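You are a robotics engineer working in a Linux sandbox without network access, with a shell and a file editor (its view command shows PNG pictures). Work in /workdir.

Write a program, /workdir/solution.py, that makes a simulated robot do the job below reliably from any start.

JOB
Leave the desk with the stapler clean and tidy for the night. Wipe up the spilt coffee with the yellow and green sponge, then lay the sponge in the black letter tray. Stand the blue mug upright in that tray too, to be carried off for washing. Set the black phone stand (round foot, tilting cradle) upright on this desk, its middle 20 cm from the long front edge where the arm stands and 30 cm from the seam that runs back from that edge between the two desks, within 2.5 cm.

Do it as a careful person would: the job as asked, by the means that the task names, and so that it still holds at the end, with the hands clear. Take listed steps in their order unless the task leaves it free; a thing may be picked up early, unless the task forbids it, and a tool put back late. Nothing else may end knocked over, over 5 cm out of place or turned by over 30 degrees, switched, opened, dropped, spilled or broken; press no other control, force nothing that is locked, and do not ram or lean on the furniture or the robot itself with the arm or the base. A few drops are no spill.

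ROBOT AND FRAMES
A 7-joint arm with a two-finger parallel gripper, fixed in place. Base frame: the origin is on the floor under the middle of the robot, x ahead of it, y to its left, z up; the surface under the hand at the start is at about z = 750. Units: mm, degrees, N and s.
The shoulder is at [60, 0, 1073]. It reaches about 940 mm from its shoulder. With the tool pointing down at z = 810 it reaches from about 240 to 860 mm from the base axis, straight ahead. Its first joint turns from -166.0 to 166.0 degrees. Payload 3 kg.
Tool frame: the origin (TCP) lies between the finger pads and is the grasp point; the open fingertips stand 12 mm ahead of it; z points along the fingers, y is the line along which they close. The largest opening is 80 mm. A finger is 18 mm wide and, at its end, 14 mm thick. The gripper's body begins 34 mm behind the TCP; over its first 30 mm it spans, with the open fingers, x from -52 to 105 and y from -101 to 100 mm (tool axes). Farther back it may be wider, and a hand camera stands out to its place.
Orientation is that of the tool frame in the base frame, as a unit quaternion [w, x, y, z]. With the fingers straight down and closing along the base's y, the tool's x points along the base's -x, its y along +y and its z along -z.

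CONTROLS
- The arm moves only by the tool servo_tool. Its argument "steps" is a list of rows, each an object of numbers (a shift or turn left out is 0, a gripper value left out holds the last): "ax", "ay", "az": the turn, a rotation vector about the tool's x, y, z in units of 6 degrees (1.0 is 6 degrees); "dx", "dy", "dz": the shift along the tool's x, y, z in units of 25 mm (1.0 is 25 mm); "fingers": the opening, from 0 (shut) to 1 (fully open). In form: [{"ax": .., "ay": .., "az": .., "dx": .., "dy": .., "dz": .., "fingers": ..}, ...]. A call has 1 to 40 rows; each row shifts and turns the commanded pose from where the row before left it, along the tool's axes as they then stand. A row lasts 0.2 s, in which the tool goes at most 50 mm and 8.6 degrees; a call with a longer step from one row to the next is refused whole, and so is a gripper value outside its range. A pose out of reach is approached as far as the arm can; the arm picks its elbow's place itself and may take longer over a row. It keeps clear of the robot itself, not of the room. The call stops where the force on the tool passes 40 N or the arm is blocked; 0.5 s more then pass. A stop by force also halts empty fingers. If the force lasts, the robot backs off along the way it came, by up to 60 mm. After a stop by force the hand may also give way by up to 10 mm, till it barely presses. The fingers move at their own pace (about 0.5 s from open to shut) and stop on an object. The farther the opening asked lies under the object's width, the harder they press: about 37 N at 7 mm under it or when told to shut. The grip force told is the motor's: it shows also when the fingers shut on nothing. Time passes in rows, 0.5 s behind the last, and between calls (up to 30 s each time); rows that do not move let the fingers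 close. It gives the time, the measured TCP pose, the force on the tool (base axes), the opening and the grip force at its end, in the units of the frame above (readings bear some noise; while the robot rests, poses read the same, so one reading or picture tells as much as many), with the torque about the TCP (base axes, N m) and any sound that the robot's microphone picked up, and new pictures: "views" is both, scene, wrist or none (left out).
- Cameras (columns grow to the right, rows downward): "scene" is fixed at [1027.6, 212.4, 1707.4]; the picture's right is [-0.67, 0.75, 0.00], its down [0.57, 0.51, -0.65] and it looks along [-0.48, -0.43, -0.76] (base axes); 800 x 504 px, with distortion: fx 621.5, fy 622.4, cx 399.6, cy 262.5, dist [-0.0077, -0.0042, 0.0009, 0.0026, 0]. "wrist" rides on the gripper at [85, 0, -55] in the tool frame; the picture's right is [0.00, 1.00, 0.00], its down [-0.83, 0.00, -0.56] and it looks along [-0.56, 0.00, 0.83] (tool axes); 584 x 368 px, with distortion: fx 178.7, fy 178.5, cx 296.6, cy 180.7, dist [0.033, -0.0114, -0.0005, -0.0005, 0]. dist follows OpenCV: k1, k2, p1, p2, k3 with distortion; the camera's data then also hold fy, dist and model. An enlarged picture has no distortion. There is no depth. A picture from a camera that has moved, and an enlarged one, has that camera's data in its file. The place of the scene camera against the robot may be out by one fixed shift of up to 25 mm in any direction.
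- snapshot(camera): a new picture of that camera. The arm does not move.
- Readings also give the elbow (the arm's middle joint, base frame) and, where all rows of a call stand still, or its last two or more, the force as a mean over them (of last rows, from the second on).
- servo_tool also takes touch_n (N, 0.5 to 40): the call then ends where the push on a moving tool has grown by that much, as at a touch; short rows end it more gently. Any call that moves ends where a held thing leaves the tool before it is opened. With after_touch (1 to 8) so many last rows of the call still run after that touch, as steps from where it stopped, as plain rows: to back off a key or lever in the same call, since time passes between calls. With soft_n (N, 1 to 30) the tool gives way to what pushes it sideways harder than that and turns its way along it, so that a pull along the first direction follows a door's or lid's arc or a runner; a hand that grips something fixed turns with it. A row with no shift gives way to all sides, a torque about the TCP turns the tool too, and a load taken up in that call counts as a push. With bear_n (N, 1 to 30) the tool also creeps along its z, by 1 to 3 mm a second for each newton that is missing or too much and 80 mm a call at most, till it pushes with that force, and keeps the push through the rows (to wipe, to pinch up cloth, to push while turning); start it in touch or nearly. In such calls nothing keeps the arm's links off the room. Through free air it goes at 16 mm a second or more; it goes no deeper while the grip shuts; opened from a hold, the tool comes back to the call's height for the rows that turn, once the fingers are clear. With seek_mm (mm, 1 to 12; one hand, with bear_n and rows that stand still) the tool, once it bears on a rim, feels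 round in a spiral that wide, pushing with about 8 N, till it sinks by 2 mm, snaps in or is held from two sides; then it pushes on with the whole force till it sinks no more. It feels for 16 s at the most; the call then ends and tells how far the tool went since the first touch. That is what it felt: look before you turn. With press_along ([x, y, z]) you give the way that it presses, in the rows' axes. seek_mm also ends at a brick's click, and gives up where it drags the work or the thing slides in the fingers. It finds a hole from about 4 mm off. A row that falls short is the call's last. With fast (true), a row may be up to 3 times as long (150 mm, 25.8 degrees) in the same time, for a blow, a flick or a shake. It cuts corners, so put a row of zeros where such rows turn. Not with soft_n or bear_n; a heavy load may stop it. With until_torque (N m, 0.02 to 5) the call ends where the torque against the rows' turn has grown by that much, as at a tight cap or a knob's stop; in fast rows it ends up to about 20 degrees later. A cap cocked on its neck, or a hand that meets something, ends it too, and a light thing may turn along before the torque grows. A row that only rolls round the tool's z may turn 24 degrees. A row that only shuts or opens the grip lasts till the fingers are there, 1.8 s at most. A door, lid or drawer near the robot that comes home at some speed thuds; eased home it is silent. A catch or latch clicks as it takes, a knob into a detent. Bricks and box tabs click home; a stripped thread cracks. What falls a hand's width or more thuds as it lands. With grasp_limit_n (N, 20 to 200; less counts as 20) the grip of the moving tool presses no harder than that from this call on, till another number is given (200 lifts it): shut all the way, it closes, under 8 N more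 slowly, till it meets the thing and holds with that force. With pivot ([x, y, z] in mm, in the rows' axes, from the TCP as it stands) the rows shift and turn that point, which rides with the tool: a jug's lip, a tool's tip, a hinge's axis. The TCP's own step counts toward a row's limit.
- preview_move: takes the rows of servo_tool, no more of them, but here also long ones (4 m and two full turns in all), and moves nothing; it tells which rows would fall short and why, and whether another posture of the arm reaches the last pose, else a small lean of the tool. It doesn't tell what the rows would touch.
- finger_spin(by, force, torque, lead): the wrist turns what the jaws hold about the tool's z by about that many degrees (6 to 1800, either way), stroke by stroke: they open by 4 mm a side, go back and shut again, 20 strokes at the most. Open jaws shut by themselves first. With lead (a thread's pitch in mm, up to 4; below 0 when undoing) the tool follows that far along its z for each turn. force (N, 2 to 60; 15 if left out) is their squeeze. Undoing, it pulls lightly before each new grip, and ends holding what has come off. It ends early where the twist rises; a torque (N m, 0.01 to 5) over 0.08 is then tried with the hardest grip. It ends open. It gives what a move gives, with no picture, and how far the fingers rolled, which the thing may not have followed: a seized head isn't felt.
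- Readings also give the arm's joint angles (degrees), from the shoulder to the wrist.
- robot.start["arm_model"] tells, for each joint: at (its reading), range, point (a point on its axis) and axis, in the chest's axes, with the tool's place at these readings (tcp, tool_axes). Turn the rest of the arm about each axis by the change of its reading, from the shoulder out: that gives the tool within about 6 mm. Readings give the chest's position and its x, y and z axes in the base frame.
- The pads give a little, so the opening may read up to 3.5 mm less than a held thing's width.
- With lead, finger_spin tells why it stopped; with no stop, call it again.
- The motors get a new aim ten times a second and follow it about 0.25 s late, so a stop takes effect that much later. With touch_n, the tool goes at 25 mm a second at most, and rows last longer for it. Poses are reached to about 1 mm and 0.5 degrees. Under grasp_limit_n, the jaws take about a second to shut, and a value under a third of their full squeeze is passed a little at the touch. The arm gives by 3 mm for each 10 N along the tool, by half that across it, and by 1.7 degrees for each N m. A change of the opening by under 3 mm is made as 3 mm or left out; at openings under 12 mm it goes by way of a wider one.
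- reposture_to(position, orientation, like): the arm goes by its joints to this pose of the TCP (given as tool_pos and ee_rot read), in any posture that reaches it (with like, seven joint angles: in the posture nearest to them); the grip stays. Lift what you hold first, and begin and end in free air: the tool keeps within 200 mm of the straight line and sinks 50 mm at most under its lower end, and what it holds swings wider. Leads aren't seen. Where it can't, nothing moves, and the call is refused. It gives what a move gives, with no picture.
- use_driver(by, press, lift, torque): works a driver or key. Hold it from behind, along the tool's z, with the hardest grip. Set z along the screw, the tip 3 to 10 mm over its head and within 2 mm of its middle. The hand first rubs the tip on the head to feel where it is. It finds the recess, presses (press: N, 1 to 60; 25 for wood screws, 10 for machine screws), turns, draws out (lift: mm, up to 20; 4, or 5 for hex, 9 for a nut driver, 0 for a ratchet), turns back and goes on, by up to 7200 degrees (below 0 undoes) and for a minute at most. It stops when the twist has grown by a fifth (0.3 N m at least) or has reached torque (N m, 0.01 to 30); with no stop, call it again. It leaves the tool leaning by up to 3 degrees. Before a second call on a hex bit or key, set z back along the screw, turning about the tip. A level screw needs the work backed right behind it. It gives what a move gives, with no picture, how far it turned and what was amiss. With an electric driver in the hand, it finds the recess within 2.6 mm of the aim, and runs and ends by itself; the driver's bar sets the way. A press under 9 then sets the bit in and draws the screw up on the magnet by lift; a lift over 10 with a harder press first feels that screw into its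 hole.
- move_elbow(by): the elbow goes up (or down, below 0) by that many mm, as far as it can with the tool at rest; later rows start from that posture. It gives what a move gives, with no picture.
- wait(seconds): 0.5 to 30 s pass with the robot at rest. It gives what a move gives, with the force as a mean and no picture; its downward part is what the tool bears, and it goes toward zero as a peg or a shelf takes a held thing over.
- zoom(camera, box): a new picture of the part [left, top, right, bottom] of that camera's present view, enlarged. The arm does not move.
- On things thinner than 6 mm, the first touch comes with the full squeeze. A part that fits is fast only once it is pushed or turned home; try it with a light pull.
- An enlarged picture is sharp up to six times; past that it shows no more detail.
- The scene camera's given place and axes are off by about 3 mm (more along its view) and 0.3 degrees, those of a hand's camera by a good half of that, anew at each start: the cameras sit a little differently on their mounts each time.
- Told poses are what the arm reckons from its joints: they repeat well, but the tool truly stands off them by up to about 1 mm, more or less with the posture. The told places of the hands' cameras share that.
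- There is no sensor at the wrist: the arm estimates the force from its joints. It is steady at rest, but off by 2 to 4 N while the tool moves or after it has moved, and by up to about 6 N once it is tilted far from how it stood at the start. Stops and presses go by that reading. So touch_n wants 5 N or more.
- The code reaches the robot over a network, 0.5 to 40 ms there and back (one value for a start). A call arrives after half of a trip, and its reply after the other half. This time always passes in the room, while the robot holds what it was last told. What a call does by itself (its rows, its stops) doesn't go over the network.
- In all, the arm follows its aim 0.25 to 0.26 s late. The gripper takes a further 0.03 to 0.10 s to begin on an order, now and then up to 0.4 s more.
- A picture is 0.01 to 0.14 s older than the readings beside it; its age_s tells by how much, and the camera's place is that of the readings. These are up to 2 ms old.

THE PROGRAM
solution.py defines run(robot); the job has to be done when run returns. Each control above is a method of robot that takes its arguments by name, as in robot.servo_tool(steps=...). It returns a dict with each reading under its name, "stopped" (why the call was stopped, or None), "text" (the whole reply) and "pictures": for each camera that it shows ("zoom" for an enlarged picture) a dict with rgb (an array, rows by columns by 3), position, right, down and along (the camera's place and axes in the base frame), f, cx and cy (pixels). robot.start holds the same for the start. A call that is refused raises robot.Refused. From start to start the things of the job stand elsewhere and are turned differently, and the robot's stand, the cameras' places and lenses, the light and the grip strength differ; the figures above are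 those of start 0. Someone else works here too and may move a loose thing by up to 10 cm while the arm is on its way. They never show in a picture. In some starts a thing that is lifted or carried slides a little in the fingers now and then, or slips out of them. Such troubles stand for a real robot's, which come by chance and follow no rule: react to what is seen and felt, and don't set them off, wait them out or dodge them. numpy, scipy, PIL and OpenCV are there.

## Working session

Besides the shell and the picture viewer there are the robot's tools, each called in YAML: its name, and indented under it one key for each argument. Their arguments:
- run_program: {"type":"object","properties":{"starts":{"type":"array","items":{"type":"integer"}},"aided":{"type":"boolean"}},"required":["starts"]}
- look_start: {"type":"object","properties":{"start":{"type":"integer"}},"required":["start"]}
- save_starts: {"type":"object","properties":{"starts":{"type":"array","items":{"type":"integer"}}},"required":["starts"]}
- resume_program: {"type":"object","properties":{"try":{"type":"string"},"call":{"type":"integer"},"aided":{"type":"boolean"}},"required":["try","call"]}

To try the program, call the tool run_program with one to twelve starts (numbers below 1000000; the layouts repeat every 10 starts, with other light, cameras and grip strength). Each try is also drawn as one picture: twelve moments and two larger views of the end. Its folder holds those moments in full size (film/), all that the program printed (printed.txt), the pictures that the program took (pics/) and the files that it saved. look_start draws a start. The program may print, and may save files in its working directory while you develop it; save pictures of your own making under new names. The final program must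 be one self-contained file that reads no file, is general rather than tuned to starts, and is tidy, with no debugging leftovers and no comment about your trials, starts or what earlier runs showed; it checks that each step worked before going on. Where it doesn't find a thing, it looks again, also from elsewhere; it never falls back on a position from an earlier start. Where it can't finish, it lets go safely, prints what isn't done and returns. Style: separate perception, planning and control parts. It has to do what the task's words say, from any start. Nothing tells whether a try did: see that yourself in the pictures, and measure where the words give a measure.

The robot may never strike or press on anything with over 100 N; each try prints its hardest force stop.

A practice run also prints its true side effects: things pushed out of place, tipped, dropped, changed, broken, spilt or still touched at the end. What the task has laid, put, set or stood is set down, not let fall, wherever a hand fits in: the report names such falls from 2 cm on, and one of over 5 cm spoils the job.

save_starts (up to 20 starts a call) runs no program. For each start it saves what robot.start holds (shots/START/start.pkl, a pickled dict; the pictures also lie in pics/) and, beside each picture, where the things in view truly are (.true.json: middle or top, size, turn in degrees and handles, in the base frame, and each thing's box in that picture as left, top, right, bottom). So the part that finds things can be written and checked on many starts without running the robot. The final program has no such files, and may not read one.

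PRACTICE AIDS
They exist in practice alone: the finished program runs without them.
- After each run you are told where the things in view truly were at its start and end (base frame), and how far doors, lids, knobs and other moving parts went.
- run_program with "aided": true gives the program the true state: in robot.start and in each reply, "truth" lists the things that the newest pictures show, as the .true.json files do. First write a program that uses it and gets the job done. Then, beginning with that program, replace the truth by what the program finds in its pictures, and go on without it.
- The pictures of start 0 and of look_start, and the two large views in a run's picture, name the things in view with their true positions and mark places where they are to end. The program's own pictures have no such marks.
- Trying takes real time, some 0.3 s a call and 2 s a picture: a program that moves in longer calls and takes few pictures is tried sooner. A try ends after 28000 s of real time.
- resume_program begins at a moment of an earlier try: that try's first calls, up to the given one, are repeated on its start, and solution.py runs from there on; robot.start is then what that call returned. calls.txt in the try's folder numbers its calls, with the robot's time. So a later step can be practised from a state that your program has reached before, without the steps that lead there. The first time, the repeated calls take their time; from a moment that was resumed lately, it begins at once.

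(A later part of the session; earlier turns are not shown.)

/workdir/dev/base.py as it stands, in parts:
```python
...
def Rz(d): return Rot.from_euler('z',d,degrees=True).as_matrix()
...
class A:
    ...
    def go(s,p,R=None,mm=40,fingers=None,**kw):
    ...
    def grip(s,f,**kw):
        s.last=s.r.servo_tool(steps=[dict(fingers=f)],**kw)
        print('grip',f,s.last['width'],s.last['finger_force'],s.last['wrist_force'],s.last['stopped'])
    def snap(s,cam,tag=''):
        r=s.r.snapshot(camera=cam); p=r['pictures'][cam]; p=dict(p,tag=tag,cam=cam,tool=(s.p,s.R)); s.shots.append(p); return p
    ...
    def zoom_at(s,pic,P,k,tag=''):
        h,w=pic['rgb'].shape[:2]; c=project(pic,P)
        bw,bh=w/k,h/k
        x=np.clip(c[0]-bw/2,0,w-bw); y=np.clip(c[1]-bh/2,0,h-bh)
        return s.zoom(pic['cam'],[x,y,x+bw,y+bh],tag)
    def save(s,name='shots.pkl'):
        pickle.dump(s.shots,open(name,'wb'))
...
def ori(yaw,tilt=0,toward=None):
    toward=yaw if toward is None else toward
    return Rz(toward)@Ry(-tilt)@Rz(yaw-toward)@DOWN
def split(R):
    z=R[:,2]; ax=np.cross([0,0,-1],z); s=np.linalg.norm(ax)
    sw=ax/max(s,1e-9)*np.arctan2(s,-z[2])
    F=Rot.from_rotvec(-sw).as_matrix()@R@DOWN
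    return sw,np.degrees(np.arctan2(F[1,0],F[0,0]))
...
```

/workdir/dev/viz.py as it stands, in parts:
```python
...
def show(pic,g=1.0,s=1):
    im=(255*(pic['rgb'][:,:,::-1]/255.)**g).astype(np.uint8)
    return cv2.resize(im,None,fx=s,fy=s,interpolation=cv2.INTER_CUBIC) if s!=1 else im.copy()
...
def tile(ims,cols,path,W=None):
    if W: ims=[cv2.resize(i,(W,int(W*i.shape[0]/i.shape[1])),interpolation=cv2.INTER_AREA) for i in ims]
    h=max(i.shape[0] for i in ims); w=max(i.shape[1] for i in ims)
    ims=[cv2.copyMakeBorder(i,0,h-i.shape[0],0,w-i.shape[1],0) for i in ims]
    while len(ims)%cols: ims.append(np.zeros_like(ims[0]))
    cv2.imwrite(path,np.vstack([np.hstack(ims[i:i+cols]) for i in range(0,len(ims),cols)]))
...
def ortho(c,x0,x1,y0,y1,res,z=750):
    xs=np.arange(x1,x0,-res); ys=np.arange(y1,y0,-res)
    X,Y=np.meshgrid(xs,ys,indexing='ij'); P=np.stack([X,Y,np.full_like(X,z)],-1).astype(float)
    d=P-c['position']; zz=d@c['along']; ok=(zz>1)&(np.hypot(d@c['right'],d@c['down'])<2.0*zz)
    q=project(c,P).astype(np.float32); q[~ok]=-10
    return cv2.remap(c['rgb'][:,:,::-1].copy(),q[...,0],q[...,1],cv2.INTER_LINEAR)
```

run_program:
  starts: [12]

```text
start 12: the program ran to its end; ended at 55 s after 56 calls; force stops 0; side effects: sponge is still touched; picture: runs/005_start12/film.png
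truly, at the start (base frame, mm): sponge middle [363.0, -295.0, 766.0]; letter tray top [368.0, -584.0, 754.0], turned 172.0 degrees; mug middle [716.0, -421.0, 797.0], turned 165.0 degrees; phone stand middle [809.0, -201.0, 760.0], turned -14.0 degrees; front right desk top [540.0, -400.0, 750.0], turned -90.0 degrees; stapler arm middle [736.0, -126.0, 792.0], turned to 0.0 degrees (shut 0.0, open 7.0); staple magazine middle [736.0, -123.0, 771.0], turned to -0.0 degrees (shut 0.0, open 6.0); stapler middle [736.0, -124.0, 763.0], turned -80.0 degrees; camera ball head middle [793.0, -89.0, 767.0], turned -90.0 degrees; phone stand cradle middle [808.0, -196.0, 787.0], turned to 0.0 degrees (shut 0.0, open 50.0)
truly, at the end (base frame, mm): sponge middle [529.0, -199.0, 895.0]; letter tray top [368.0, -584.0, 754.0], turned 172.0 degrees; mug middle [716.0, -421.0, 797.0], turned 165.0 degrees; phone stand middle [809.0, -201.0, 760.0], turned -14.0 degrees; stapler arm middle [736.0, -126.0, 792.0], turned to 0.0 degrees (shut 0.0, open 7.0); staple magazine middle [736.0, -123.0, 771.0], turned to -0.0 degrees (shut 0.0, open 6.0); stapler middle [736.0, -124.0, 763.0], turned -80.0 degrees; phone stand cradle middle [808.0, -196.0, 787.0], turned to 0.0 degrees (shut 0.0, open 50.0); camera ball head middle [793.0, -89.0, 767.0], turned -90.0 degrees; ball head camera plate middle [817.0, -108.0, 767.0], turned to -0.0 degrees (shut 0.0, open 120.0); letter tray middle [368.0, -584.0, 782.0], turned 172.0 degrees
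truly, parts that move: stapler arm turns from 0 (shut) to 7 (open) degrees: 0 at the start, 0 to 0 on the way, 0 at the end; staple magazine turns from 0 (shut) to 6 (open) degrees: -0 at the start, -0 to -0 on the way, -0 at the end; phone stand cradle turns from 0 (shut) to 50 (open) degrees: 0 at the start, 0 to 0 on the way, 0 at the end; ball head thumb screw turns from 0 (shut) to 180 (open) degrees: 0 at the start, 0 to 0 on the way, 0 at the end; ball head camera plate turns from 0 (shut) to 120 (open) degrees: -0 at the start, -0 to -0 on the way, -0 at the end; front right office chair backrest turns from 0 (shut) to 2 (open) degrees: -0 at the start, -0 to -0 on the way, -0 at the end; front right office chair seat turns from 0 (shut) to 12 (open) degrees: -0 at the start, -0 to -0 on the way, -0 at the end; clamp jaw slides from 0 (shut) to 32 (open) mm: -0 at the start, -0 to -0 on the way, -0 at the end
30.5 -320.5  770.6] err [-0.6  0.5 -2.3] ang 0.32 None F [-3.3, -1.9, 7.6] q [-20.1, 34.9, -12.9, 120.7, 16.4, 26.3, 44.5] t 38.1
go [ 609.9 -320.   768.3] err [-0.5  0.2  0.1] ang 0.11 None F [-3.9, -3.0, 6.1] q [-17.7, 42.6, -12.7, 105.5, 15.8, 33.5, 49.6] t 40.3
clock: 40.3
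tool_pos: [609.4, -319.8, 768.4]
ee_rot: [0.0, 0.707, 0.707, 0.001]
wrist_force: [-3.9, -3.0, 6.1]
ft_torque: [0.44, 0.11, 0.13]
width: 42.2
finger_force: 7.4
joint angles: [-17.7, 42.6, -12.7, 105.5, 15.8, 33.5, 49.6]
elbow: [314.9, -100.2, 1251.1]
joints allow a turn about the tool's z of: [90.0, -300.0]
chest position: [-0.2, 0.1, 1072.9]
chest axes: [[1.0, 0.0, 0.0], [0.0, 1.0, -0.0001], [0.0, 0.0001, 1.0]]
go [ 609.4 -319.8  828.4] err [ 0.1  1.1 -1.7] ang 0.26 None F [-0.5, -2.5, 0.2] q [-16.1, 35.5, -14.7, 107.6, 14.1, 38.3, 50.8] t 41.4
go [ 530. -200.  902.] err [ 0.3 -0.7  0.2] ang 0.30 None F [0.2, -0.7, 0.5] q [-4.3, 9.6, -18.5, 135.1, 4.9, 35.8, 63.5] t 42.9
go [ 450. -320.  802.] err [ 0.2 -1.2 -0.5] ang 0.30 None F [-0.4, -2.4, -0.9] q [-20.5, 23.7, -16.8, 134.9, 17.4, 23.4, 37.9] t 44.4
go [ 450. -320.  780.] err [-0.7  1.3 -0.8] ang 0.30 None F [-1.4, -2.7, 0.4] q [-21.7, 26.9, -14.9, 134.4, 19.3, 20.8, 36.7] t 45.5
tare [-1.4, -2.6, 0.5]
go [ 450. -320.  764.] err [ 0.5 -0.5  5.9] ang 0.35 stopped in row 6: the force on the tool changed by as much as was asked; the commanded pose now lies on the row's line, as far along as the tool got F [-1.8, -2.1, 2.4] q [-22.4, 28.5, -14.0, 133.9, 20.3, 19.2, 35.9] t 48.4
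go [ 530.5 -320.5  769.9] err [-0.2  0.2 -1.3] ang 0.27 None F [-4.2, -1.7, 6.3] q [-18.1, 35.2, -14.7, 120.7, 18.7, 26.3, 42.9] t 50.5
go [ 610.3 -320.3  768.6] err [-0.7 -0.1 -0.5] ang 0.30 None F [-3.9, -1.9, 5.5] q [-16.0, 43.1, -14.5, 105.0, 17.8, 34.3, 48.3] t 52.6
clock: 52.6
tool_pos: [609.6, -320.4, 768.1]
ee_rot: [-0.002, 0.706, 0.708, 0.001]
wrist_force: [-3.9, -1.9, 5.5]
ft_torque: [0.26, -0.07, 0.14]
width: 42.2
finger_force: 7.5
joint angles: [-16.0, 43.1, -14.5, 105.0, 17.8, 34.3, 48.3]
elbow: [317.9, -96.1, 1249.0]
joints allow a turn about the tool's z of: [90.0, -300.0]
chest position: [-0.3, 0.1, 1072.9]
chest axes: [[1.0, 0.0, 0.0001], [0.0, 1.0, -0.0001], [-0.0001, 0.0001, 1.0]]
go [ 609.6 -320.4  828.1] err [ 0.3 -0.3 -2.8] ang 0.44 None F [-1.3, -2.7, 0.1] q [-14.4, 36.3, -16.7, 107.0, 16.0, 39.1, 49.9] t 53.8
go [ 530. -200.  902.] err [-0.7  0.6  0.1] ang 0.27 None F [-0.9, -0.9, 1.0] q [-1.4, 9.6, -21.3, 135.4, 5.5, 35.7, 63.2] t 55.3
```

```bash
cd /workdir/dev; head -24 ../runs/005_start12/printed.txt | cut -c1-150; cat > vs.py <<'E'
from viz import *
import glob
d=sorted(glob.glob('../runs/%s*'%sys.argv[1]))[0]
S=pickle.load(open(d+'/shots.pkl','rb'))
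tags=sys.argv[4].split(',')
ims=[show(s,0.75) for s in S if s['tag'] in tags]
tile(ims,int(sys.argv[2]),'t.png',int(sys.argv[3]))
E
python3 vs.py 005 4 420 pre,down,gripped,lifted,s,spill
```

```text
go [ 450 -200 1000] err [-0.2  0.1  0.9] ang 0.16 None F [0.0, -2.7, 0.2] q [-16.3, -13.5, -10.9, 144.6, -3.1, 48.9, 71.2] t 3.1
go [ 363. -295.  852.] err [-0.2 -0.6 -0.1] ang 0.34 None F [0.2, -1.4, -0.7] q [-23.2, 5.3, -20.2, 152.1, 4.7, 22.8, 48.0] t 4.6
go [ 363. -295.  772.] err [ 0.1 -0.3  0.2] ang 0.36 None F [0.4, -0.5, 1.6] q [-29.6, 20.5, -10.6, 149.3, 19.0, 11.0, 38.1] t 8.3
grip 0.75 60.7 2.1 [0.4, -0.5, 1.8] None
grip 0.7 55.9 3.6 [0.4, -0.6, 1.9] None
grip 0.65 52.2 4.7 [0.5, -0.5, 2.0] None
grip 0.6 48.8 5.9 [0.4, -0.6, 2.0] None
grip 0.55 45.5 5.0 [0.4, -0.5, 1.9] stopped in row 1: the held thing left the tool; the commanded pose is now the measured one
grip 0.5 39.2 7.3 [0.4, -0.6, 2.0] None
go [ 363. -295.  832.] err [ 0.   0.3 -0.3] ang 0.36 None F [-1.9, -2.1, -0.8] q [-22.8, 9.2, -19.7, 151.7, 8.6, 20.0, 45.6] t 15.3
go [ 363.  -294.7  891.7] err [-0.4 -0.1 -0.4] ang 0.36 None F [-0.8, -2.8, -2.3] q [-22.5, -1.9, -22.0, 152.3, -1.2, 29.3, 46.8] t 16.5
go [ 530. -200.  902.] err [0.1 0.2 0.4] ang 0.20 None F [-0.9, -2.3, -1.1] q [-11.3, 9.1, -11.6, 135.2, 3.0, 35.7, 64.8] t 18.1
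go [ 450. -320.  802.] err [-0.8  0.1 -0.5] ang 0.23 None F [0.3, -1.2, 0.6] q [-25.8, 22.8, -12.0, 135.7, 12.7, 22.2, 41.2] t 19.7
go [ 450. -320.  780.] err [ 0.3 -0.1  0.4] ang 0.49 None F [-1.9, -3.3, 0.5] q [-26.5, 26.3, -10.9, 134.3, 14.1, 20.7, 40.9] t 20.8
tare [-1.8, -3.3, 0.5]
go [ 450. -320.  764.] err [ 0.7 -0.6  6.1] ang 0.18 stopped in row 6: the force on the tool changed by as much as was asked; the commanded pose now l
go [ 530.7 -320.6  770.1] err [-0.9 -0.2 -1.5] ang 0.30 None F [-5.3, -0.1, 4.9] q [-22.3, 34.7, -10.9, 120.7, 13.7, 26.0, 46.5] t 25.8
go [ 609.8 -320.8  768.6] err [ 0.2  0.  -0.3] ang 0.37 None F [-4.5, -1.3, 6.0] q [-19.4, 42.6, -11.0, 105.1, 12.9, 33.8, 51.7] t 28.0
clock: 28.0
tool_pos: [610.0, -320.8, 768.3]
ee_rot: [-0.001, 0.708, 0.707, -0.003]
wrist_force: [-4.5, -1.3, 6.0]
ft_torque: [0.31, -0.11, -0.08]
width: 42.2
```

View /workdir/dev/t.png

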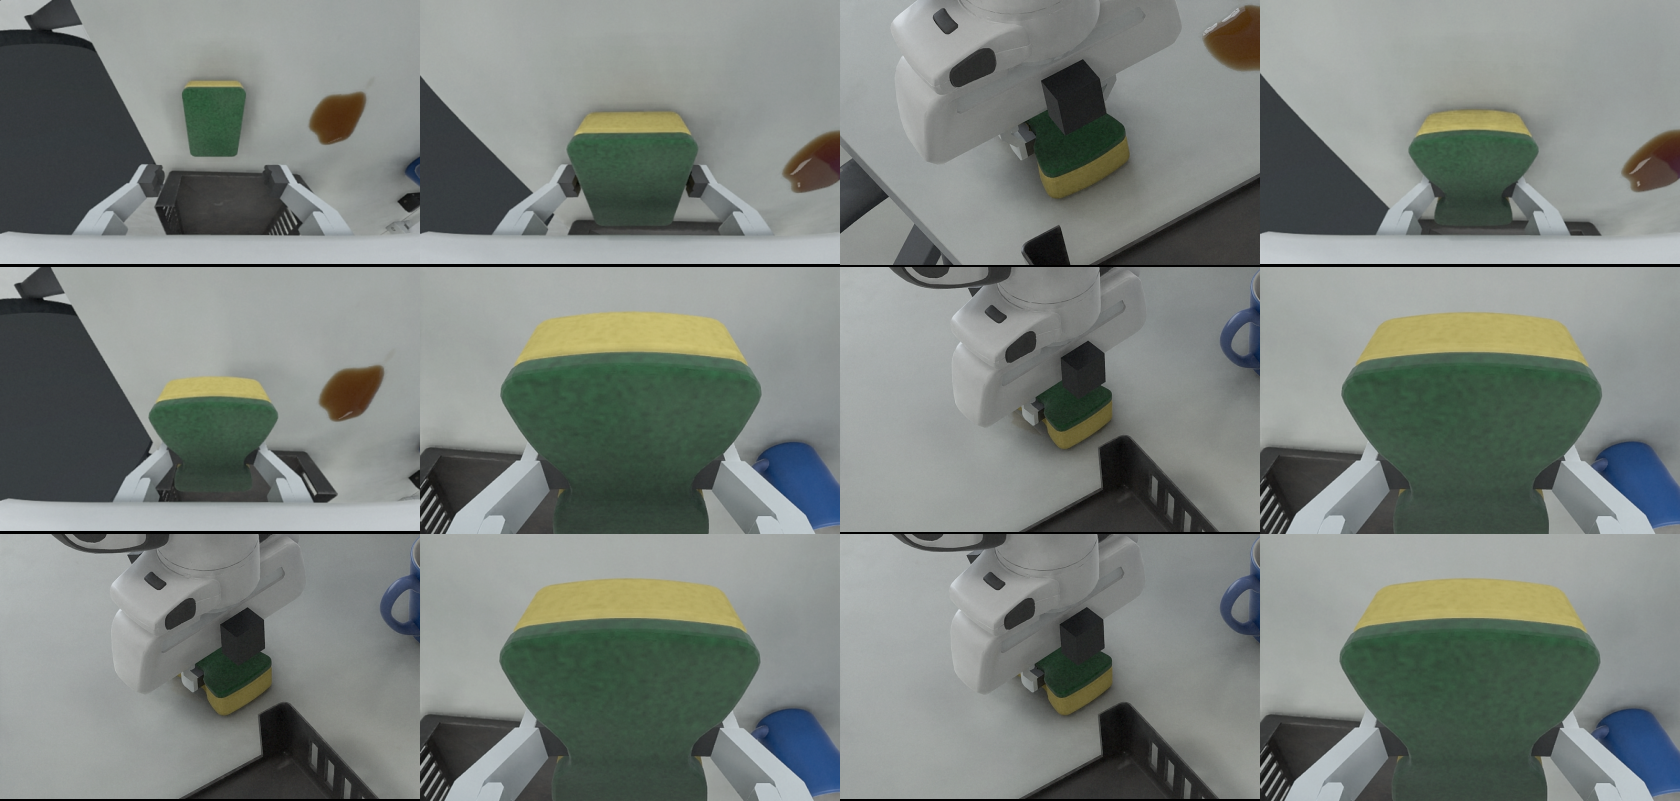

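```bash
cd /workdir/dev; ls ../runs/005_start12/film; cat > v4.py <<'E'
from viz import *
S=pickle.load(open('../runs/005_start12/shots.pkl','rb'))
w=[s for s in S if s['cam']=='wrist' and s['tag']=='']
tile([show(s,0.8) for s in w[:3]]+[cv2.resize(cv2.imread(f),(584,368)) for f in sorted(__import__('glob').glob('../runs/005_start12/film/*'))[4:13:3]],3,'t.png')
E
python3 v4.py
```

```text
00_0s.png
01_8s.png
02_14s.png
03_20s.png
04_26s.png
05_26s.png
06_32s.png
07_38s.png
08_38s.png
09_50s.png
10_50s.png
11_55s.png
```

View /workdir/dev/t.png

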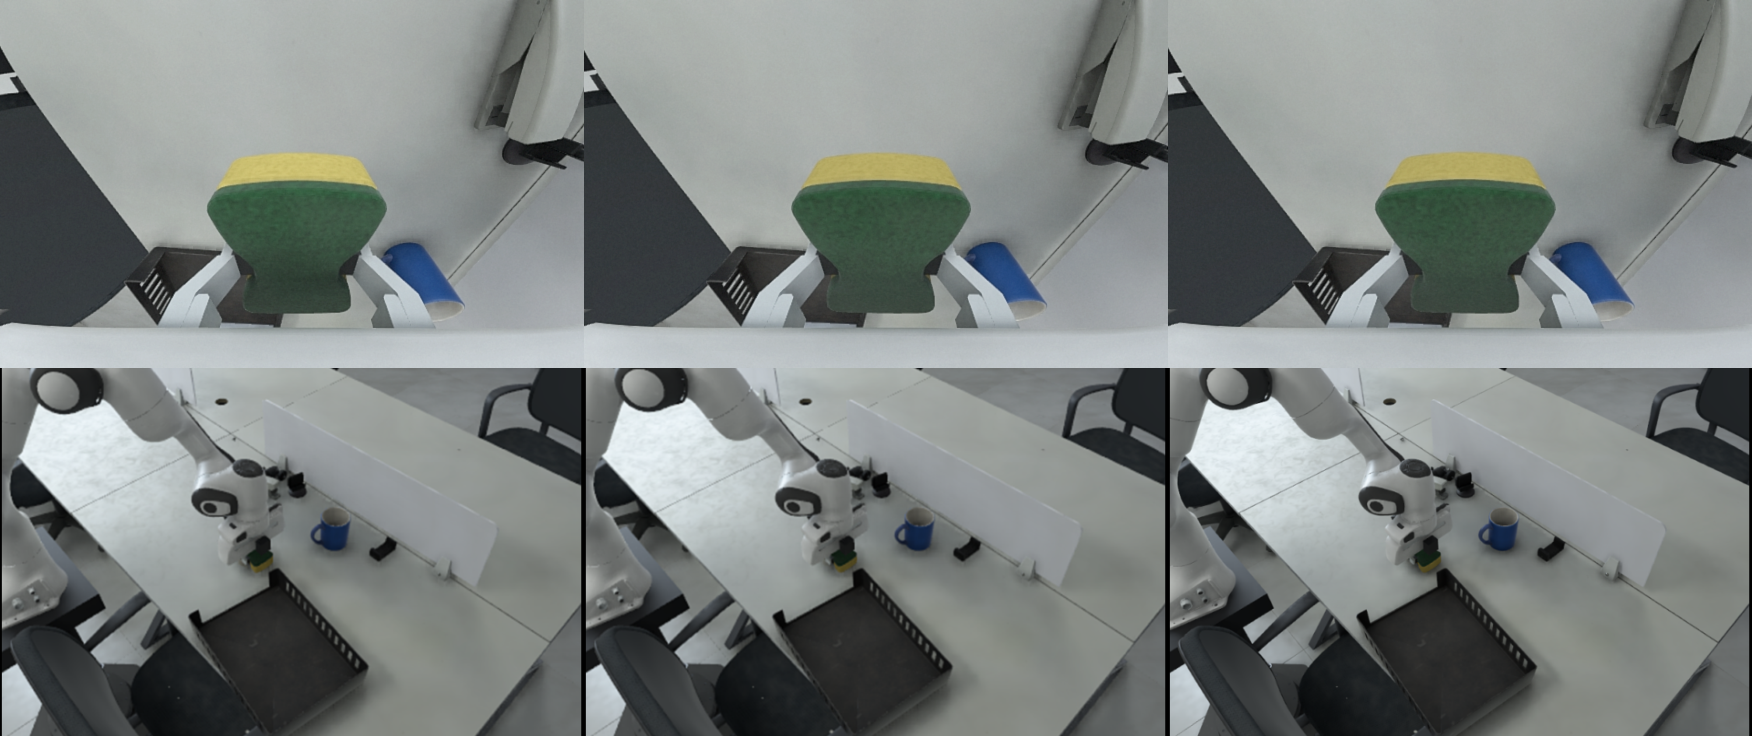

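```bash
cd /workdir/dev; sed -n 22,36p ../runs/005_start12/calls.txt
cat > e4.py <<'E'
def run(robot):
    a=A(robot)
    P=np.array([530,-320,772.]); R=ori(-90)
    a.go(a.p+[0,0,60],R,mm=20)
    def look():
        a.go(P+[0,-70,140],R)
        w=a.snap('wrist','w'); a.zoom_at(w,P-[0,0,22],2.5,'w')
    look()
    # sponge into tray
    R=ori(-8)
    a.go([350,-580,900],R); a.go([350,-580,790],R,mm=20); a.go([350,-580,770],R,mm=3,touch_n=5)
    a.grip(1.0); a.snap('wrist','w'); a.go(a.p+[0,0,120]); a.snap('wrist','w')
    # mug
    M=np.array([716,-421,0.])-19*np.array([np.cos(np.radians(165)),np.sin(np.radians(165)),0])
    R=ori(-20,15); G=M+R[:,1]*37+[0,0,830]
    a.go(G+[0,0,80],R,fingers=0.5); a.snap('wrist','w')
    a.go(G,R,mm=10,touch_n=6); a.snap('wrist','w'); a.grip(0); a.snap('wrist','w')
    print(robot.wait(seconds=0.5)['wrist_force'])
    a.go(G+[0,0,30],R,mm=10); r=robot.wait(seconds=0.5); print(r['wrist_force'],r['ft_torque'],r['width']); a.snap('wrist','w')
    a.go(G+[0,0,95],R,mm=20)
    sc=a.snap('scene'); a.zoom_at(sc,a.p,4,'w')
    R2=ori(-50,15); T=np.array([440,-660,0.])+R2[:,1]*37
    a.go(T+[0,0,925],R2,mm=25); a.snap('wrist','w')
    a.go(T+[0,0,845],R2,mm=15); a.go(T+[0,0,825],R2,mm=2,touch_n=5)
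    r=robot.wait(seconds=0.5); print(r['wrist_force'],r['ft_torque'],r['width'])
    a.grip(0.5); a.go(a.p+[0,0,100],mm=20); a.snap('wrist','w')
    # stand
    S=np.array([809,-201,0.]); R=ori(-14,25); G=S+Rz(-14)@[-8,8,803]
    a.go([600,-250,950],R)
    a.go(G-R[:,2]*60,R); a.snap('wrist','w'); a.go(G,R,mm=10,touch_n=6); a.snap('wrist','w')
    a.grip(0); a.go(G+[-10,0,70],R,mm=10); r=robot.wait(seconds=0.5); print(r['wrist_force'],r['ft_torque'],r['width']); a.snap('wrist','w')
    D=np.array([450,-100,0.])+Rz(-14)@[-8,8,0]
    a.go(D+[100,0,873],R,mm=25); a.go(D+[0,0,815],R,mm=20); a.go(D+[0,0,795],R,mm=2,touch_n=5); a.grip(0.5); a.go(a.p+[0,0,80],mm=20); a.snap('wrist','w')
    a.save()
E
cat base.py e4.py > ../solution.py
```

```text
22 20.8 s servo_tool
23 21.8 s wait
24 23.5 s servo_tool
25 25.8 s servo_tool
26 25.8 s snapshot
27 25.9 s zoom
28 28.0 s servo_tool
29 29.1 s servo_tool
30 30.6 s servo_tool
31 30.6 s snapshot
32 30.6 s zoom
33 32.1 s servo_tool
34 33.2 s servo_tool
35 34.3 s wait
36 36.0 s servo_tool
```

resume_program:
  try: "005_start12"
  call: 28

```text
start 12: the program ran to its end; ended at 83 s after 47 calls; force stops 0; side effects: none; picture: runs/006_start12/film.png
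truly, at the start (base frame, mm): sponge middle [363.0, -295.0, 766.0]; letter tray top [368.0, -584.0, 754.0], turned 172.0 degrees; mug middle [716.0, -421.0, 797.0], turned 165.0 degrees; phone stand middle [809.0, -201.0, 760.0], turned -14.0 degrees; front right desk top [540.0, -400.0, 750.0], turned -90.0 degrees; stapler arm middle [736.0, -126.0, 792.0], turned to 0.0 degrees (shut 0.0, open 7.0); staple magazine middle [736.0, -123.0, 771.0], turned to -0.0 degrees (shut 0.0, open 6.0); stapler middle [736.0, -124.0, 763.0], turned -80.0 degrees; camera ball head middle [793.0, -89.0, 767.0], turned -90.0 degrees; phone stand cradle middle [808.0, -196.0, 787.0], turned to 0.0 degrees (shut 0.0, open 50.0)
truly, at the end (base frame, mm): sponge middle [349.0, -581.0, 770.0]; letter tray top [368.0, -584.0, 754.0], turned 172.0 degrees; mug middle [429.0, -647.0, 801.0], turned 138.0 degrees; phone stand middle [450.0, -100.0, 760.0], turned -14.0 degrees; front right desk top [540.0, -400.0, 750.0], turned -90.0 degrees; phone stand cradle middle [449.0, -95.0, 787.0], turned to 0.0 degrees (shut 0.0, open 50.0); stapler arm middle [736.0, -126.0, 792.0], turned to 0.0 degrees (shut 0.0, open 7.0); staple magazine middle [736.0, -123.0, 771.0], turned to -0.0 degrees (shut 0.0, open 6.0); stapler middle [736.0, -124.0, 763.0], turned -80.0 degrees; camera ball head middle [793.0, -89.0, 767.0], turned -90.0 degrees; ball head thumb screw middle [796.0, -60.0, 768.0], turned to 0.0 degrees (shut 0.0, open 180.0); ball head camera plate middle [817.0, -108.0, 767.0], turned to -0.0 degrees (shut 0.0, open 120.0)
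truly, parts that move: stapler arm turns from 0 (shut) to 7 (open) degrees: 0 at the start, 0 to 0 on the way, 0 at the end; staple magazine turns from 0 (shut) to 6 (open) degrees: -0 at the start, -0 to -0 on the way, -0 at the end; phone stand cradle turns from 0 (shut) to 50 (open) degrees: 0 at the start, 0 to 0 on the way, 0 at the end; ball head thumb screw turns from 0 (shut) to 180 (open) degrees: 0 at the start, 0 to 0 on the way, 0 at the end; ball head camera plate turns from 0 (shut) to 120 (open) degrees: -0 at the start, -0 to -0 on the way, -0 at the end; front right office chair backrest turns from 0 (shut) to 2 (open) degrees: -0 at the start, -0 to -0 on the way, -0 at the end; front right office chair seat turns from 0 (shut) to 12 (open) degrees: -0 at the start, -0 to -0 on the way, -0 at the end; clamp jaw slides from 0 (shut) to 32 (open) mm: -0 at the start, -0 to -0 on the way, -0 at the end
5.6] t 45.5
grip 0 5.9 31.7 [-1.6, -1.3, 2.8] None
[-1.5, -1.2, 3.2]
go [ 747.  -391.1  860. ] err [-0.11  0.55 -0.6 ] ang 0.48 None F [-2.5, -2.0, -1.3] q [-27.5, 51.4, -3.3, 76.1, 8.6, 38.3, -15.5] t 48.5
[-2.6, -2.0, -1.3] [0.59, -0.33, 0.01] 5.9
go [ 747.  -391.1  925. ] err [ 0.39 -0.15 -1.1 ] ang 0.53 None F [-1.4, -0.5, -4.0] q [-26.9, 45.9, -4.2, 75.9, 7.8, 44.1, -14.1] t 50.9
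go [ 468.3 -636.2  925. ] err [ 0.36 -0.98 -0.7 ] ang 0.33 None F [-0.3, -2.2, -2.2] q [-47.1, 39.6, -12.7, 88.0, 15.6, 38.7, -16.9] t 54.4
go [ 468.3 -636.2  845. ] err [ 0.16  0.32 -0.2 ] ang 0.14 None F [-1.9, -4.1, -3.5] q [-48.4, 47.0, -10.7, 87.5, 17.4, 32.2, -18.4] t 56.2
go [ 468.3 -636.2  825. ] err [ 0.16  0.42 11.4 ] ang 0.23 stopped in row 7: the force on the tool changed by as much as was asked; the commanded pose now lies on the row's line, as far along as the tool got F [0.2, -1.9, -1.2] q [-48.5, 47.9, -10.6, 87.3, 17.5, 31.5, -18.5] t 58.0
[0.4, -2.0, -1.5] [0.6, -0.07, 0.0] 5.9
grip 0.5 40.0 0.0 [-1.3, -3.4, -0.4] None
go [ 468.1 -636.5  936.6] err [ 0.1  0.9 -0.4] ang 0.00 None F [-2.1, -1.2, 0.8] q [-46.9, 38.5, -13.0, 88.0, 15.1, 40.2, -16.5] t 61.5
go [ 600 -250  950] err [-0.8 -0.3 -0.2] ang 0.16 None F [-0.7, -4.0, 1.5] q [-28.1, 10.8, 4.4, 133.5, 17.4, 11.6, -26.2] t 64.2
go [ 778.6 -185.2  857.4] err [ 0.53 -1.63  0.52] ang 0.23 None F [-2.4, -1.5, -0.1] q [-10.4, 41.4, -3.9, 99.9, 8.3, 13.7, -6.6] t 66.6
go [ 803.2 -191.3  803. ] err [-0.47  1.   -0.8 ] ang 0.25 None F [0.8, -1.8, 0.2] q [-10.8, 51.6, -3.4, 90.6, 8.4, 12.7, -6.2] t 70.3
grip 0 8.5 32.1 [-2.1, -1.3, -0.3] None
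go [ 793.2 -191.3  873. ] err [-1.27  0.3  -0.1 ] ang 0.15 None F [-1.1, -1.9, -0.1] q [-10.6, 41.8, -4.1, 96.3, 7.9, 17.3, -6.2] t 73.3
[-1.0, -1.8, 0.0] [0.32, 0.03, 0.16] 8.5
go [544.2 -90.3 873. ] err [ 0.83  0.3  -0.9 ] ang 0.15 None F [-1.1, 0.2, -0.3] q [-0.8, 10.9, -6.9, 153.0, 10.0, -9.0, -3.5] t 77.1
go [444.2 -90.3 815. ] err [0.03 0.7  0.2 ] ang 0.07 None F [0.2, -1.7, 0.2] q [-12.3, 16.2, -0.4, 167.2, 0.9, -28.5, 0.5] t 78.8
go [444.2 -90.3 795. ] err [0.23 0.2  7.4 ] ang 0.07 stopped in row 9: the force on the tool changed by as much as was asked; the commanded pose now lies on the row's line, as far along as the tool got F [-0.7, -3.0, 3.8] q [-12.3, 19.7, -0.4, 166.1, 0.8, -30.9, 0.5] t 81.0
grip 0.5 39.6 0.0 [-0.6, -2.9, 3.2] None
go [444.4 -90.1 882.4] err [-0.5 -0.1  0.1] ang 0.20 None F [-0.2, -2.7, 0.3] q [-11.2, -2.4, -0.8, 170.8, 3.6, -13.5, -1.8] t 83.2
```

```bash
cd /workdir/dev; head -14 ../runs/006_start12/printed.txt | cut -c1-130; python3 vs.py 006 4 420 w
```

```text
go [ 610.1 -320.5  828.3] err [-0.4  0.6 -2.6] ang 0.41 None F [0.1, -2.4, -0.9] q [-18.4, 35.4, -12.3, 107.5, 11.9, 38.2, 51.9] t
go [ 530. -390.  912.] err [ 0.3  0.  -0.1] ang 0.00 None F [0.1, -2.4, -0.2] q [-23.5, 23.0, -17.0, 113.3, 9.3, 45.0, 44.2] t 30.
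go [ 350 -580  900] err [0.5 0.1 0.3] ang 0.39 None F [-0.4, -1.1, 0.8] q [-55.3, 29.0, -8.9, 104.5, 6.0, 46.9, -58.8] t 33.1
go [ 350 -580  790] err [-0.9  1.  -0.5] ang 0.12 None F [-0.4, -3.1, 1.0] q [-56.6, 40.8, -7.2, 103.6, 8.1, 36.2, -60.6] t 34.9
go [ 350 -580  770] err [-0.4 -1.3  3.9] ang 0.12 stopped in row 7: the force on the tool changed by as much as was asked; the com
grip 1.0 79.9 0.0 [-1.4, -1.6, -0.2] None
go [ 349.1 -580.1  892.6] err [0.5 1.  1.1] ang 0.11 None F [-0.5, -1.7, 0.0] q [-55.3, 29.5, -8.9, 104.8, 6.1, 46.2, -59.3] t 39.
go [ 747.  -391.1  910. ] err [ 0.09  1.25 -2.5 ] ang 0.23 None F [-1.1, -2.4, -0.2] q [-26.9, 47.0, -4.1, 76.6, 7.9, 42.1, -14.6]
go [ 747.  -391.1  830. ] err [-0.21 -0.45  0.6 ] ang 0.27 None F [-1.6, -1.8, 1.8] q [-27.5, 54.3, -3.2, 75.4, 8.6, 35.7, -15.6] 
grip 0 5.9 31.7 [-1.6, -1.3, 2.8] None
[-1.5, -1.2, 3.2]
go [ 747.  -391.1  860. ] err [-0.11  0.55 -0.6 ] ang 0.48 None F [-2.5, -2.0, -1.3] q [-27.5, 51.4, -3.3, 76.1, 8.6, 38.3, -15.5]
[-2.6, -2.0, -1.3] [0.59, -0.33, 0.01] 5.9
go [ 747.  -391.1  925. ] err [ 0.39 -0.15 -1.1 ] ang 0.53 None F [-1.4, -0.5, -4.0] q [-26.9, 45.9, -4.2, 75.9, 7.8, 44.1, -14.1]
```

View /workdir/dev/t.png

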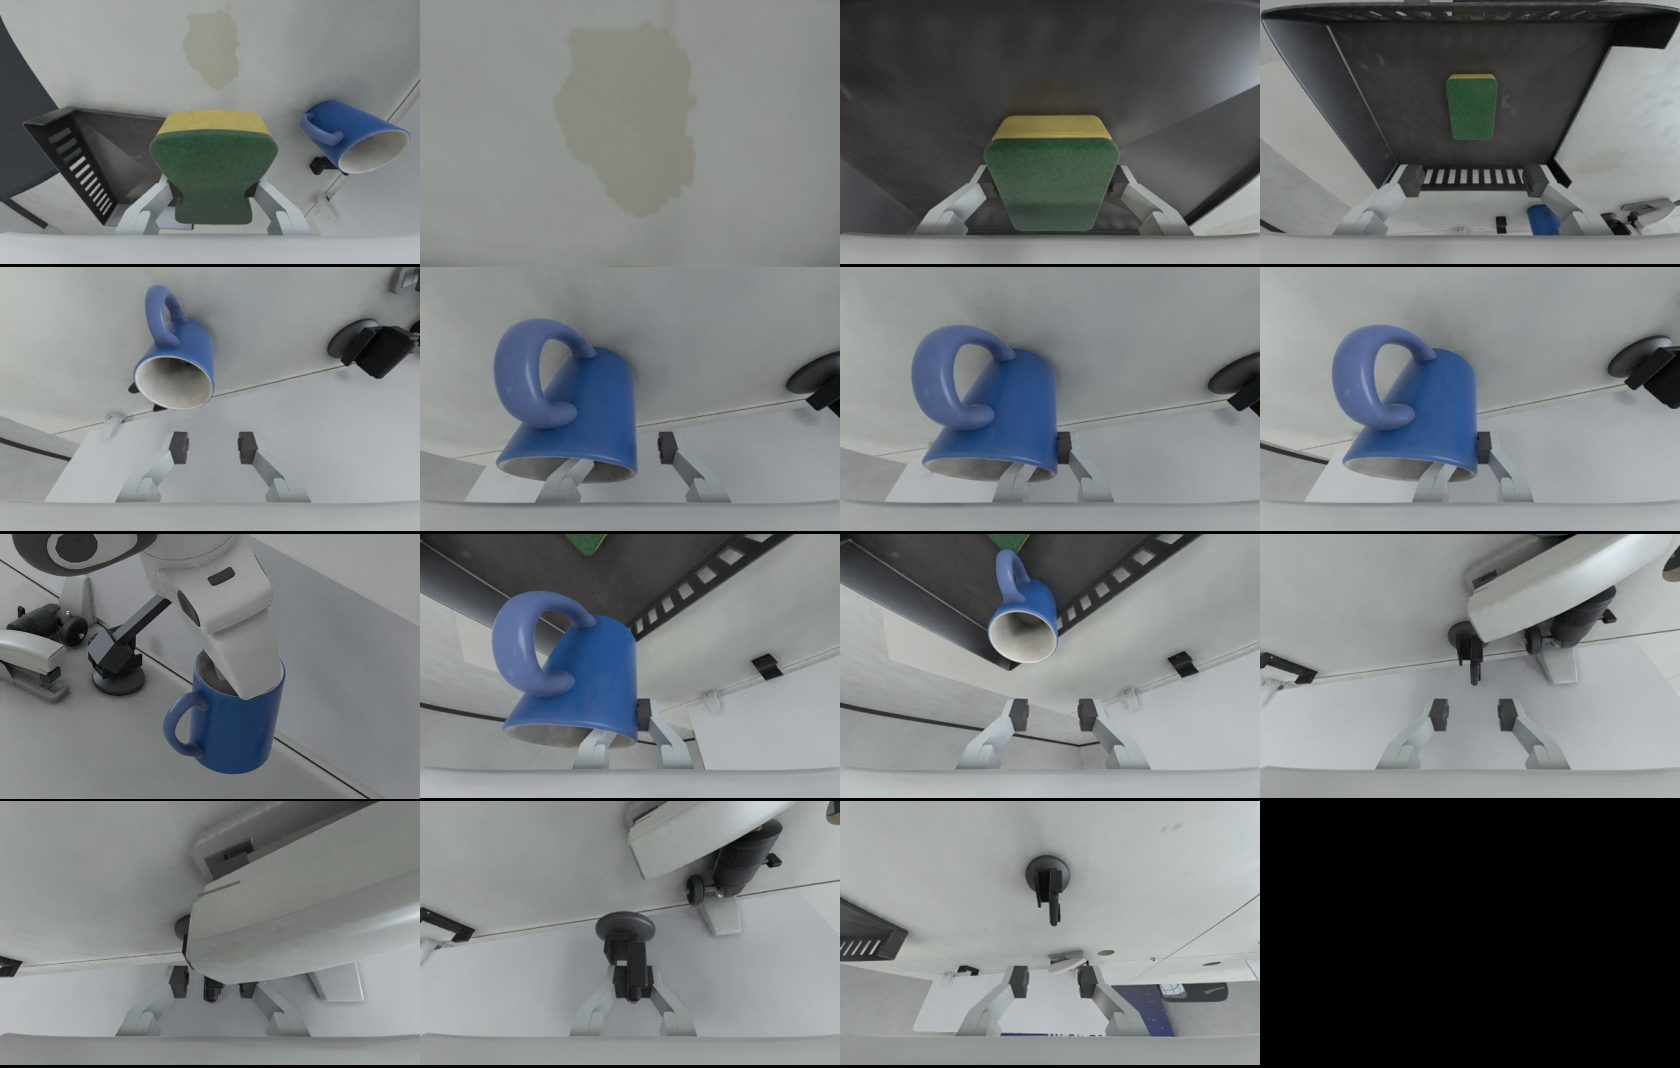

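```bash
cd /workdir/dev; cat > e5.py <<'E'
def run(robot):
    a=A(robot)
    P=np.array([530,-320,772.]); R=ori(-90)
    a.go(a.p+[0,0,60],R,mm=20)
    def look():
        a.go(P+[0,-70,140],R)
        w=a.snap('wrist',''); a.zoom_at(w,P-[0,0,22],2.,'w')
    look()
    for k in range(7):
        s=1 if k%2 else -1
        a.go(P+[-80*s,0,30],R); a.go(P+[-80*s,0,-4],R,mm=8)
        a.go(P+[80*s,0,-4],R,mm=15)
        a.go(a.p+[0,0,40],R)
        look()
    a.save()
E
cat base.py e5.py > ../solution.py
```

```text
(no output)
```

resume_program:
  try: "005_start12"
  call: 28

```text
start 12: the program ran to its end; ended at 84 s after 53 calls; force stops 0; side effects: sponge is still touched; picture: runs/007_start12/film.png
truly, at the start (base frame, mm): sponge middle [363.0, -295.0, 766.0]; letter tray top [368.0, -584.0, 754.0], turned 172.0 degrees; mug middle [716.0, -421.0, 797.0], turned 165.0 degrees; phone stand middle [809.0, -201.0, 760.0], turned -14.0 degrees; front right desk top [540.0, -400.0, 750.0], turned -90.0 degrees; stapler arm middle [736.0, -126.0, 792.0], turned to 0.0 degrees (shut 0.0, open 7.0); staple magazine middle [736.0, -123.0, 771.0], turned to -0.0 degrees (shut 0.0, open 6.0); stapler middle [736.0, -124.0, 763.0], turned -80.0 degrees; camera ball head middle [793.0, -89.0, 767.0], turned -90.0 degrees; phone stand cradle middle [808.0, -196.0, 787.0], turned to 0.0 degrees (shut 0.0, open 50.0)
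truly, at the end (base frame, mm): sponge middle [530.0, -390.0, 905.0]; letter tray top [368.0, -584.0, 754.0], turned 172.0 degrees; mug middle [716.0, -421.0, 797.0], turned 165.0 degrees; phone stand middle [809.0, -201.0, 760.0], turned -14.0 degrees; front right desk top [540.0, -400.0, 750.0], turned -90.0 degrees; letter tray middle [368.0, -584.0, 782.0], turned 172.0 degrees; phone clamp middle [792.0, -546.0, 763.0], turned -91.0 degrees; phone stand cradle middle [808.0, -196.0, 787.0], turned to 0.0 degrees (shut 0.0, open 50.0); clamp jaw middle [830.0, -547.0, 761.0], slid to -0.0 (shut 0.0, open 32.0)
truly, parts that move: stapler arm turns from 0 (shut) to 7 (open) degrees: 0 at the start, 0 to 0 on the way, 0 at the end; staple magazine turns from 0 (shut) to 6 (open) degrees: -0 at the start, -0 to -0 on the way, -0 at the end; phone stand cradle turns from 0 (shut) to 50 (open) degrees: 0 at the start, 0 to 0 on the way, 0 at the end; ball head camera plate turns from 0 (shut) to 120 (open) degrees: -0 at the start, -0 to -0 on the way, -0 at the end; clamp jaw slides from 0 (shut) to 32 (open) mm: -0 at the start, -0 to -0 on the way, -0 at the end; front right office chair seat turns from 0 (shut) to 12 (open) degrees: -0 at the start, -0 to -0 on the way, -0 at the end; front right office chair backrest turns from 0 (shut) to 2 (open) degrees: -0 at the start, -0 to -0 on the way, -0 at the end
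0.9  1.7] ang 0.36 None F [-1.2, -2.6, 3.6] q [-25.4, 28.2, -11.5, 133.8, 17.1, 19.1, 37.9] t 56.3
go [ 610. -320.  768.] err [-1.4 -0.4 -0.5] ang 0.40 None F [-4.3, -1.9, 6.9] q [-18.9, 42.5, -11.5, 105.5, 13.6, 33.4, 51.5] t 59.0
go [ 608.6 -320.4  807.5] err [ 0.4  1.  -1.9] ang 0.30 None F [-0.4, -1.6, 0.8] q [-18.4, 37.7, -12.2, 107.1, 13.0, 36.4, 51.2] t 59.8
go [ 530. -390.  912.] err [ 0.3 -0.4  0. ] ang 0.40 None F [-0.6, -1.5, 0.0] q [-23.0, 23.2, -17.6, 113.0, 9.5, 45.5, 44.2] t 61.1
go [ 610. -320.  802.] err [ 0.5 -0.4  0.9] ang 0.23 None F [-2.2, -1.3, -0.1] q [-17.8, 38.4, -12.8, 106.6, 13.1, 36.4, 51.3] t 62.5
go [ 610. -320.  768.] err [ 0.3 -0.2  1.4] ang 0.30 None F [-2.4, -2.3, 5.1] q [-18.6, 42.4, -11.7, 105.4, 14.2, 33.4, 50.6] t 64.0
go [ 450. -320.  768.] err [1.2 0.4 0.1] ang 0.32 None F [-0.7, -1.8, 4.6] q [-25.4, 28.4, -11.3, 133.9, 17.5, 18.6, 38.0] t 66.7
go [ 451.2 -319.6  808.1] err [-1.7  0.4 -2. ] ang 0.26 None F [-0.6, -1.2, -1.4] q [-22.7, 22.5, -14.8, 135.6, 14.5, 23.5, 40.3] t 67.5
go [ 530. -390.  912.] err [ 0.2 -0.1 -0.4] ang 0.18 None F [-1.8, -2.0, 0.6] q [-22.4, 23.2, -18.2, 113.3, 9.9, 45.1, 43.9] t 68.8
go [ 450. -320.  802.] err [-0.4 -0.3 -0.5] ang 0.27 None F [0.2, -1.7, 0.6] q [-24.4, 23.1, -13.2, 135.5, 13.7, 22.3, 40.8] t 70.2
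go [ 450. -320.  768.] err [ 1.1 -0.1  1.2] ang 0.23 None F [-2.3, -0.4, 4.2] q [-26.0, 28.2, -11.1, 133.7, 15.9, 19.5, 39.2] t 71.8
go [ 610. -320.  768.] err [-1.   0.3 -0.1] ang 0.36 None F [-3.8, -0.4, 3.7] q [-18.6, 42.5, -11.8, 105.4, 14.0, 33.8, 51.0] t 74.5
go [ 609.  -319.7  807.9] err [-0.3  0.6 -1.4] ang 0.34 None F [-1.4, -1.7, 0.4] q [-17.7, 37.6, -12.9, 107.4, 13.2, 36.1, 51.4] t 75.4
go [ 530. -390.  912.] err [ 0.1 -1.2  0.1] ang 0.30 None F [-2.5, -2.3, 0.9] q [-22.8, 23.2, -17.9, 113.1, 10.1, 45.2, 43.3] t 76.7
go [ 610. -320.  802.] err [ 0.6 -0.4  0. ] ang 0.20 None F [-1.5, -1.3, 0.4] q [-17.5, 38.6, -13.1, 106.3, 13.7, 36.6, 51.0] t 78.0
go [ 610. -320.  768.] err [-0.5 -0.3  1.8] ang 0.30 None F [-1.2, -0.9, 3.2] q [-18.1, 42.4, -12.3, 105.5, 14.6, 33.6, 50.4] t 79.5
go [ 450. -320.  768.] err [ 1.   1.5 -0.6] ang 0.30 None F [1.6, -1.4, 4.6] q [-26.1, 28.3, -10.7, 134.1, 16.1, 18.4, 39.3] t 82.2
go [ 451.  -318.5  807.4] err [-1.1 -0.5 -1.8] ang 0.34 None F [-0.2, -2.0, -0.4] q [-23.5, 22.4, -14.0, 135.7, 13.3, 23.0, 41.5] t 82.9
go [ 530. -390.  912.] err [ 0.   0.4 -0.1] ang 0.53 None F [-3.0, -3.6, 1.0] q [-23.3, 23.1, -17.1, 113.2, 9.0, 45.3, 44.2] t 84.2
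```

```bash
cd /workdir/dev; cat > v5.py <<'E'
from viz import *
S=pickle.load(open('../runs/007_start12/shots.pkl','rb'))
ims=[]
for s in [s for s in S if s['tag']=='w']:
    o=ortho(s,430,630,-390,-250,1.).astype(np.float32)+1
    c=cv2.GaussianBlur(np.log(o[...,2]/o[...,0]),(0,0),2); c-=np.median(c)
    print(np.percentile(c,[1,50,90,99,100]).round(3), c[90:110,60:80].mean().round(3))
    ims.append(np.vstack([np.clip(o*1.3,0,255).astype(np.uint8),cv2.cvtColor(np.clip(128+c*800,0,255).astype(np.uint8),cv2.COLOR_GRAY2BGR)]))
tile(ims,8,'t.png')
E
python3 v5.py
```

```text
[-0.03 -0.    0.1   0.11  0.12] 0.1
[-0.03  0.    0.06  0.07  0.08] 0.058
[-0.03  0.    0.03  0.03  0.04] 0.027
[-0.03 -0.    0.01  0.03  0.03] 0.015
[-0.03  0.    0.01  0.03  0.03] 0.014
[-0.02  0.    0.01  0.01  0.03] 0.002
[-0.02  0.    0.01  0.01  0.03] 0.001
[-0.02  0.    0.01  0.01  0.02] 0.001
```

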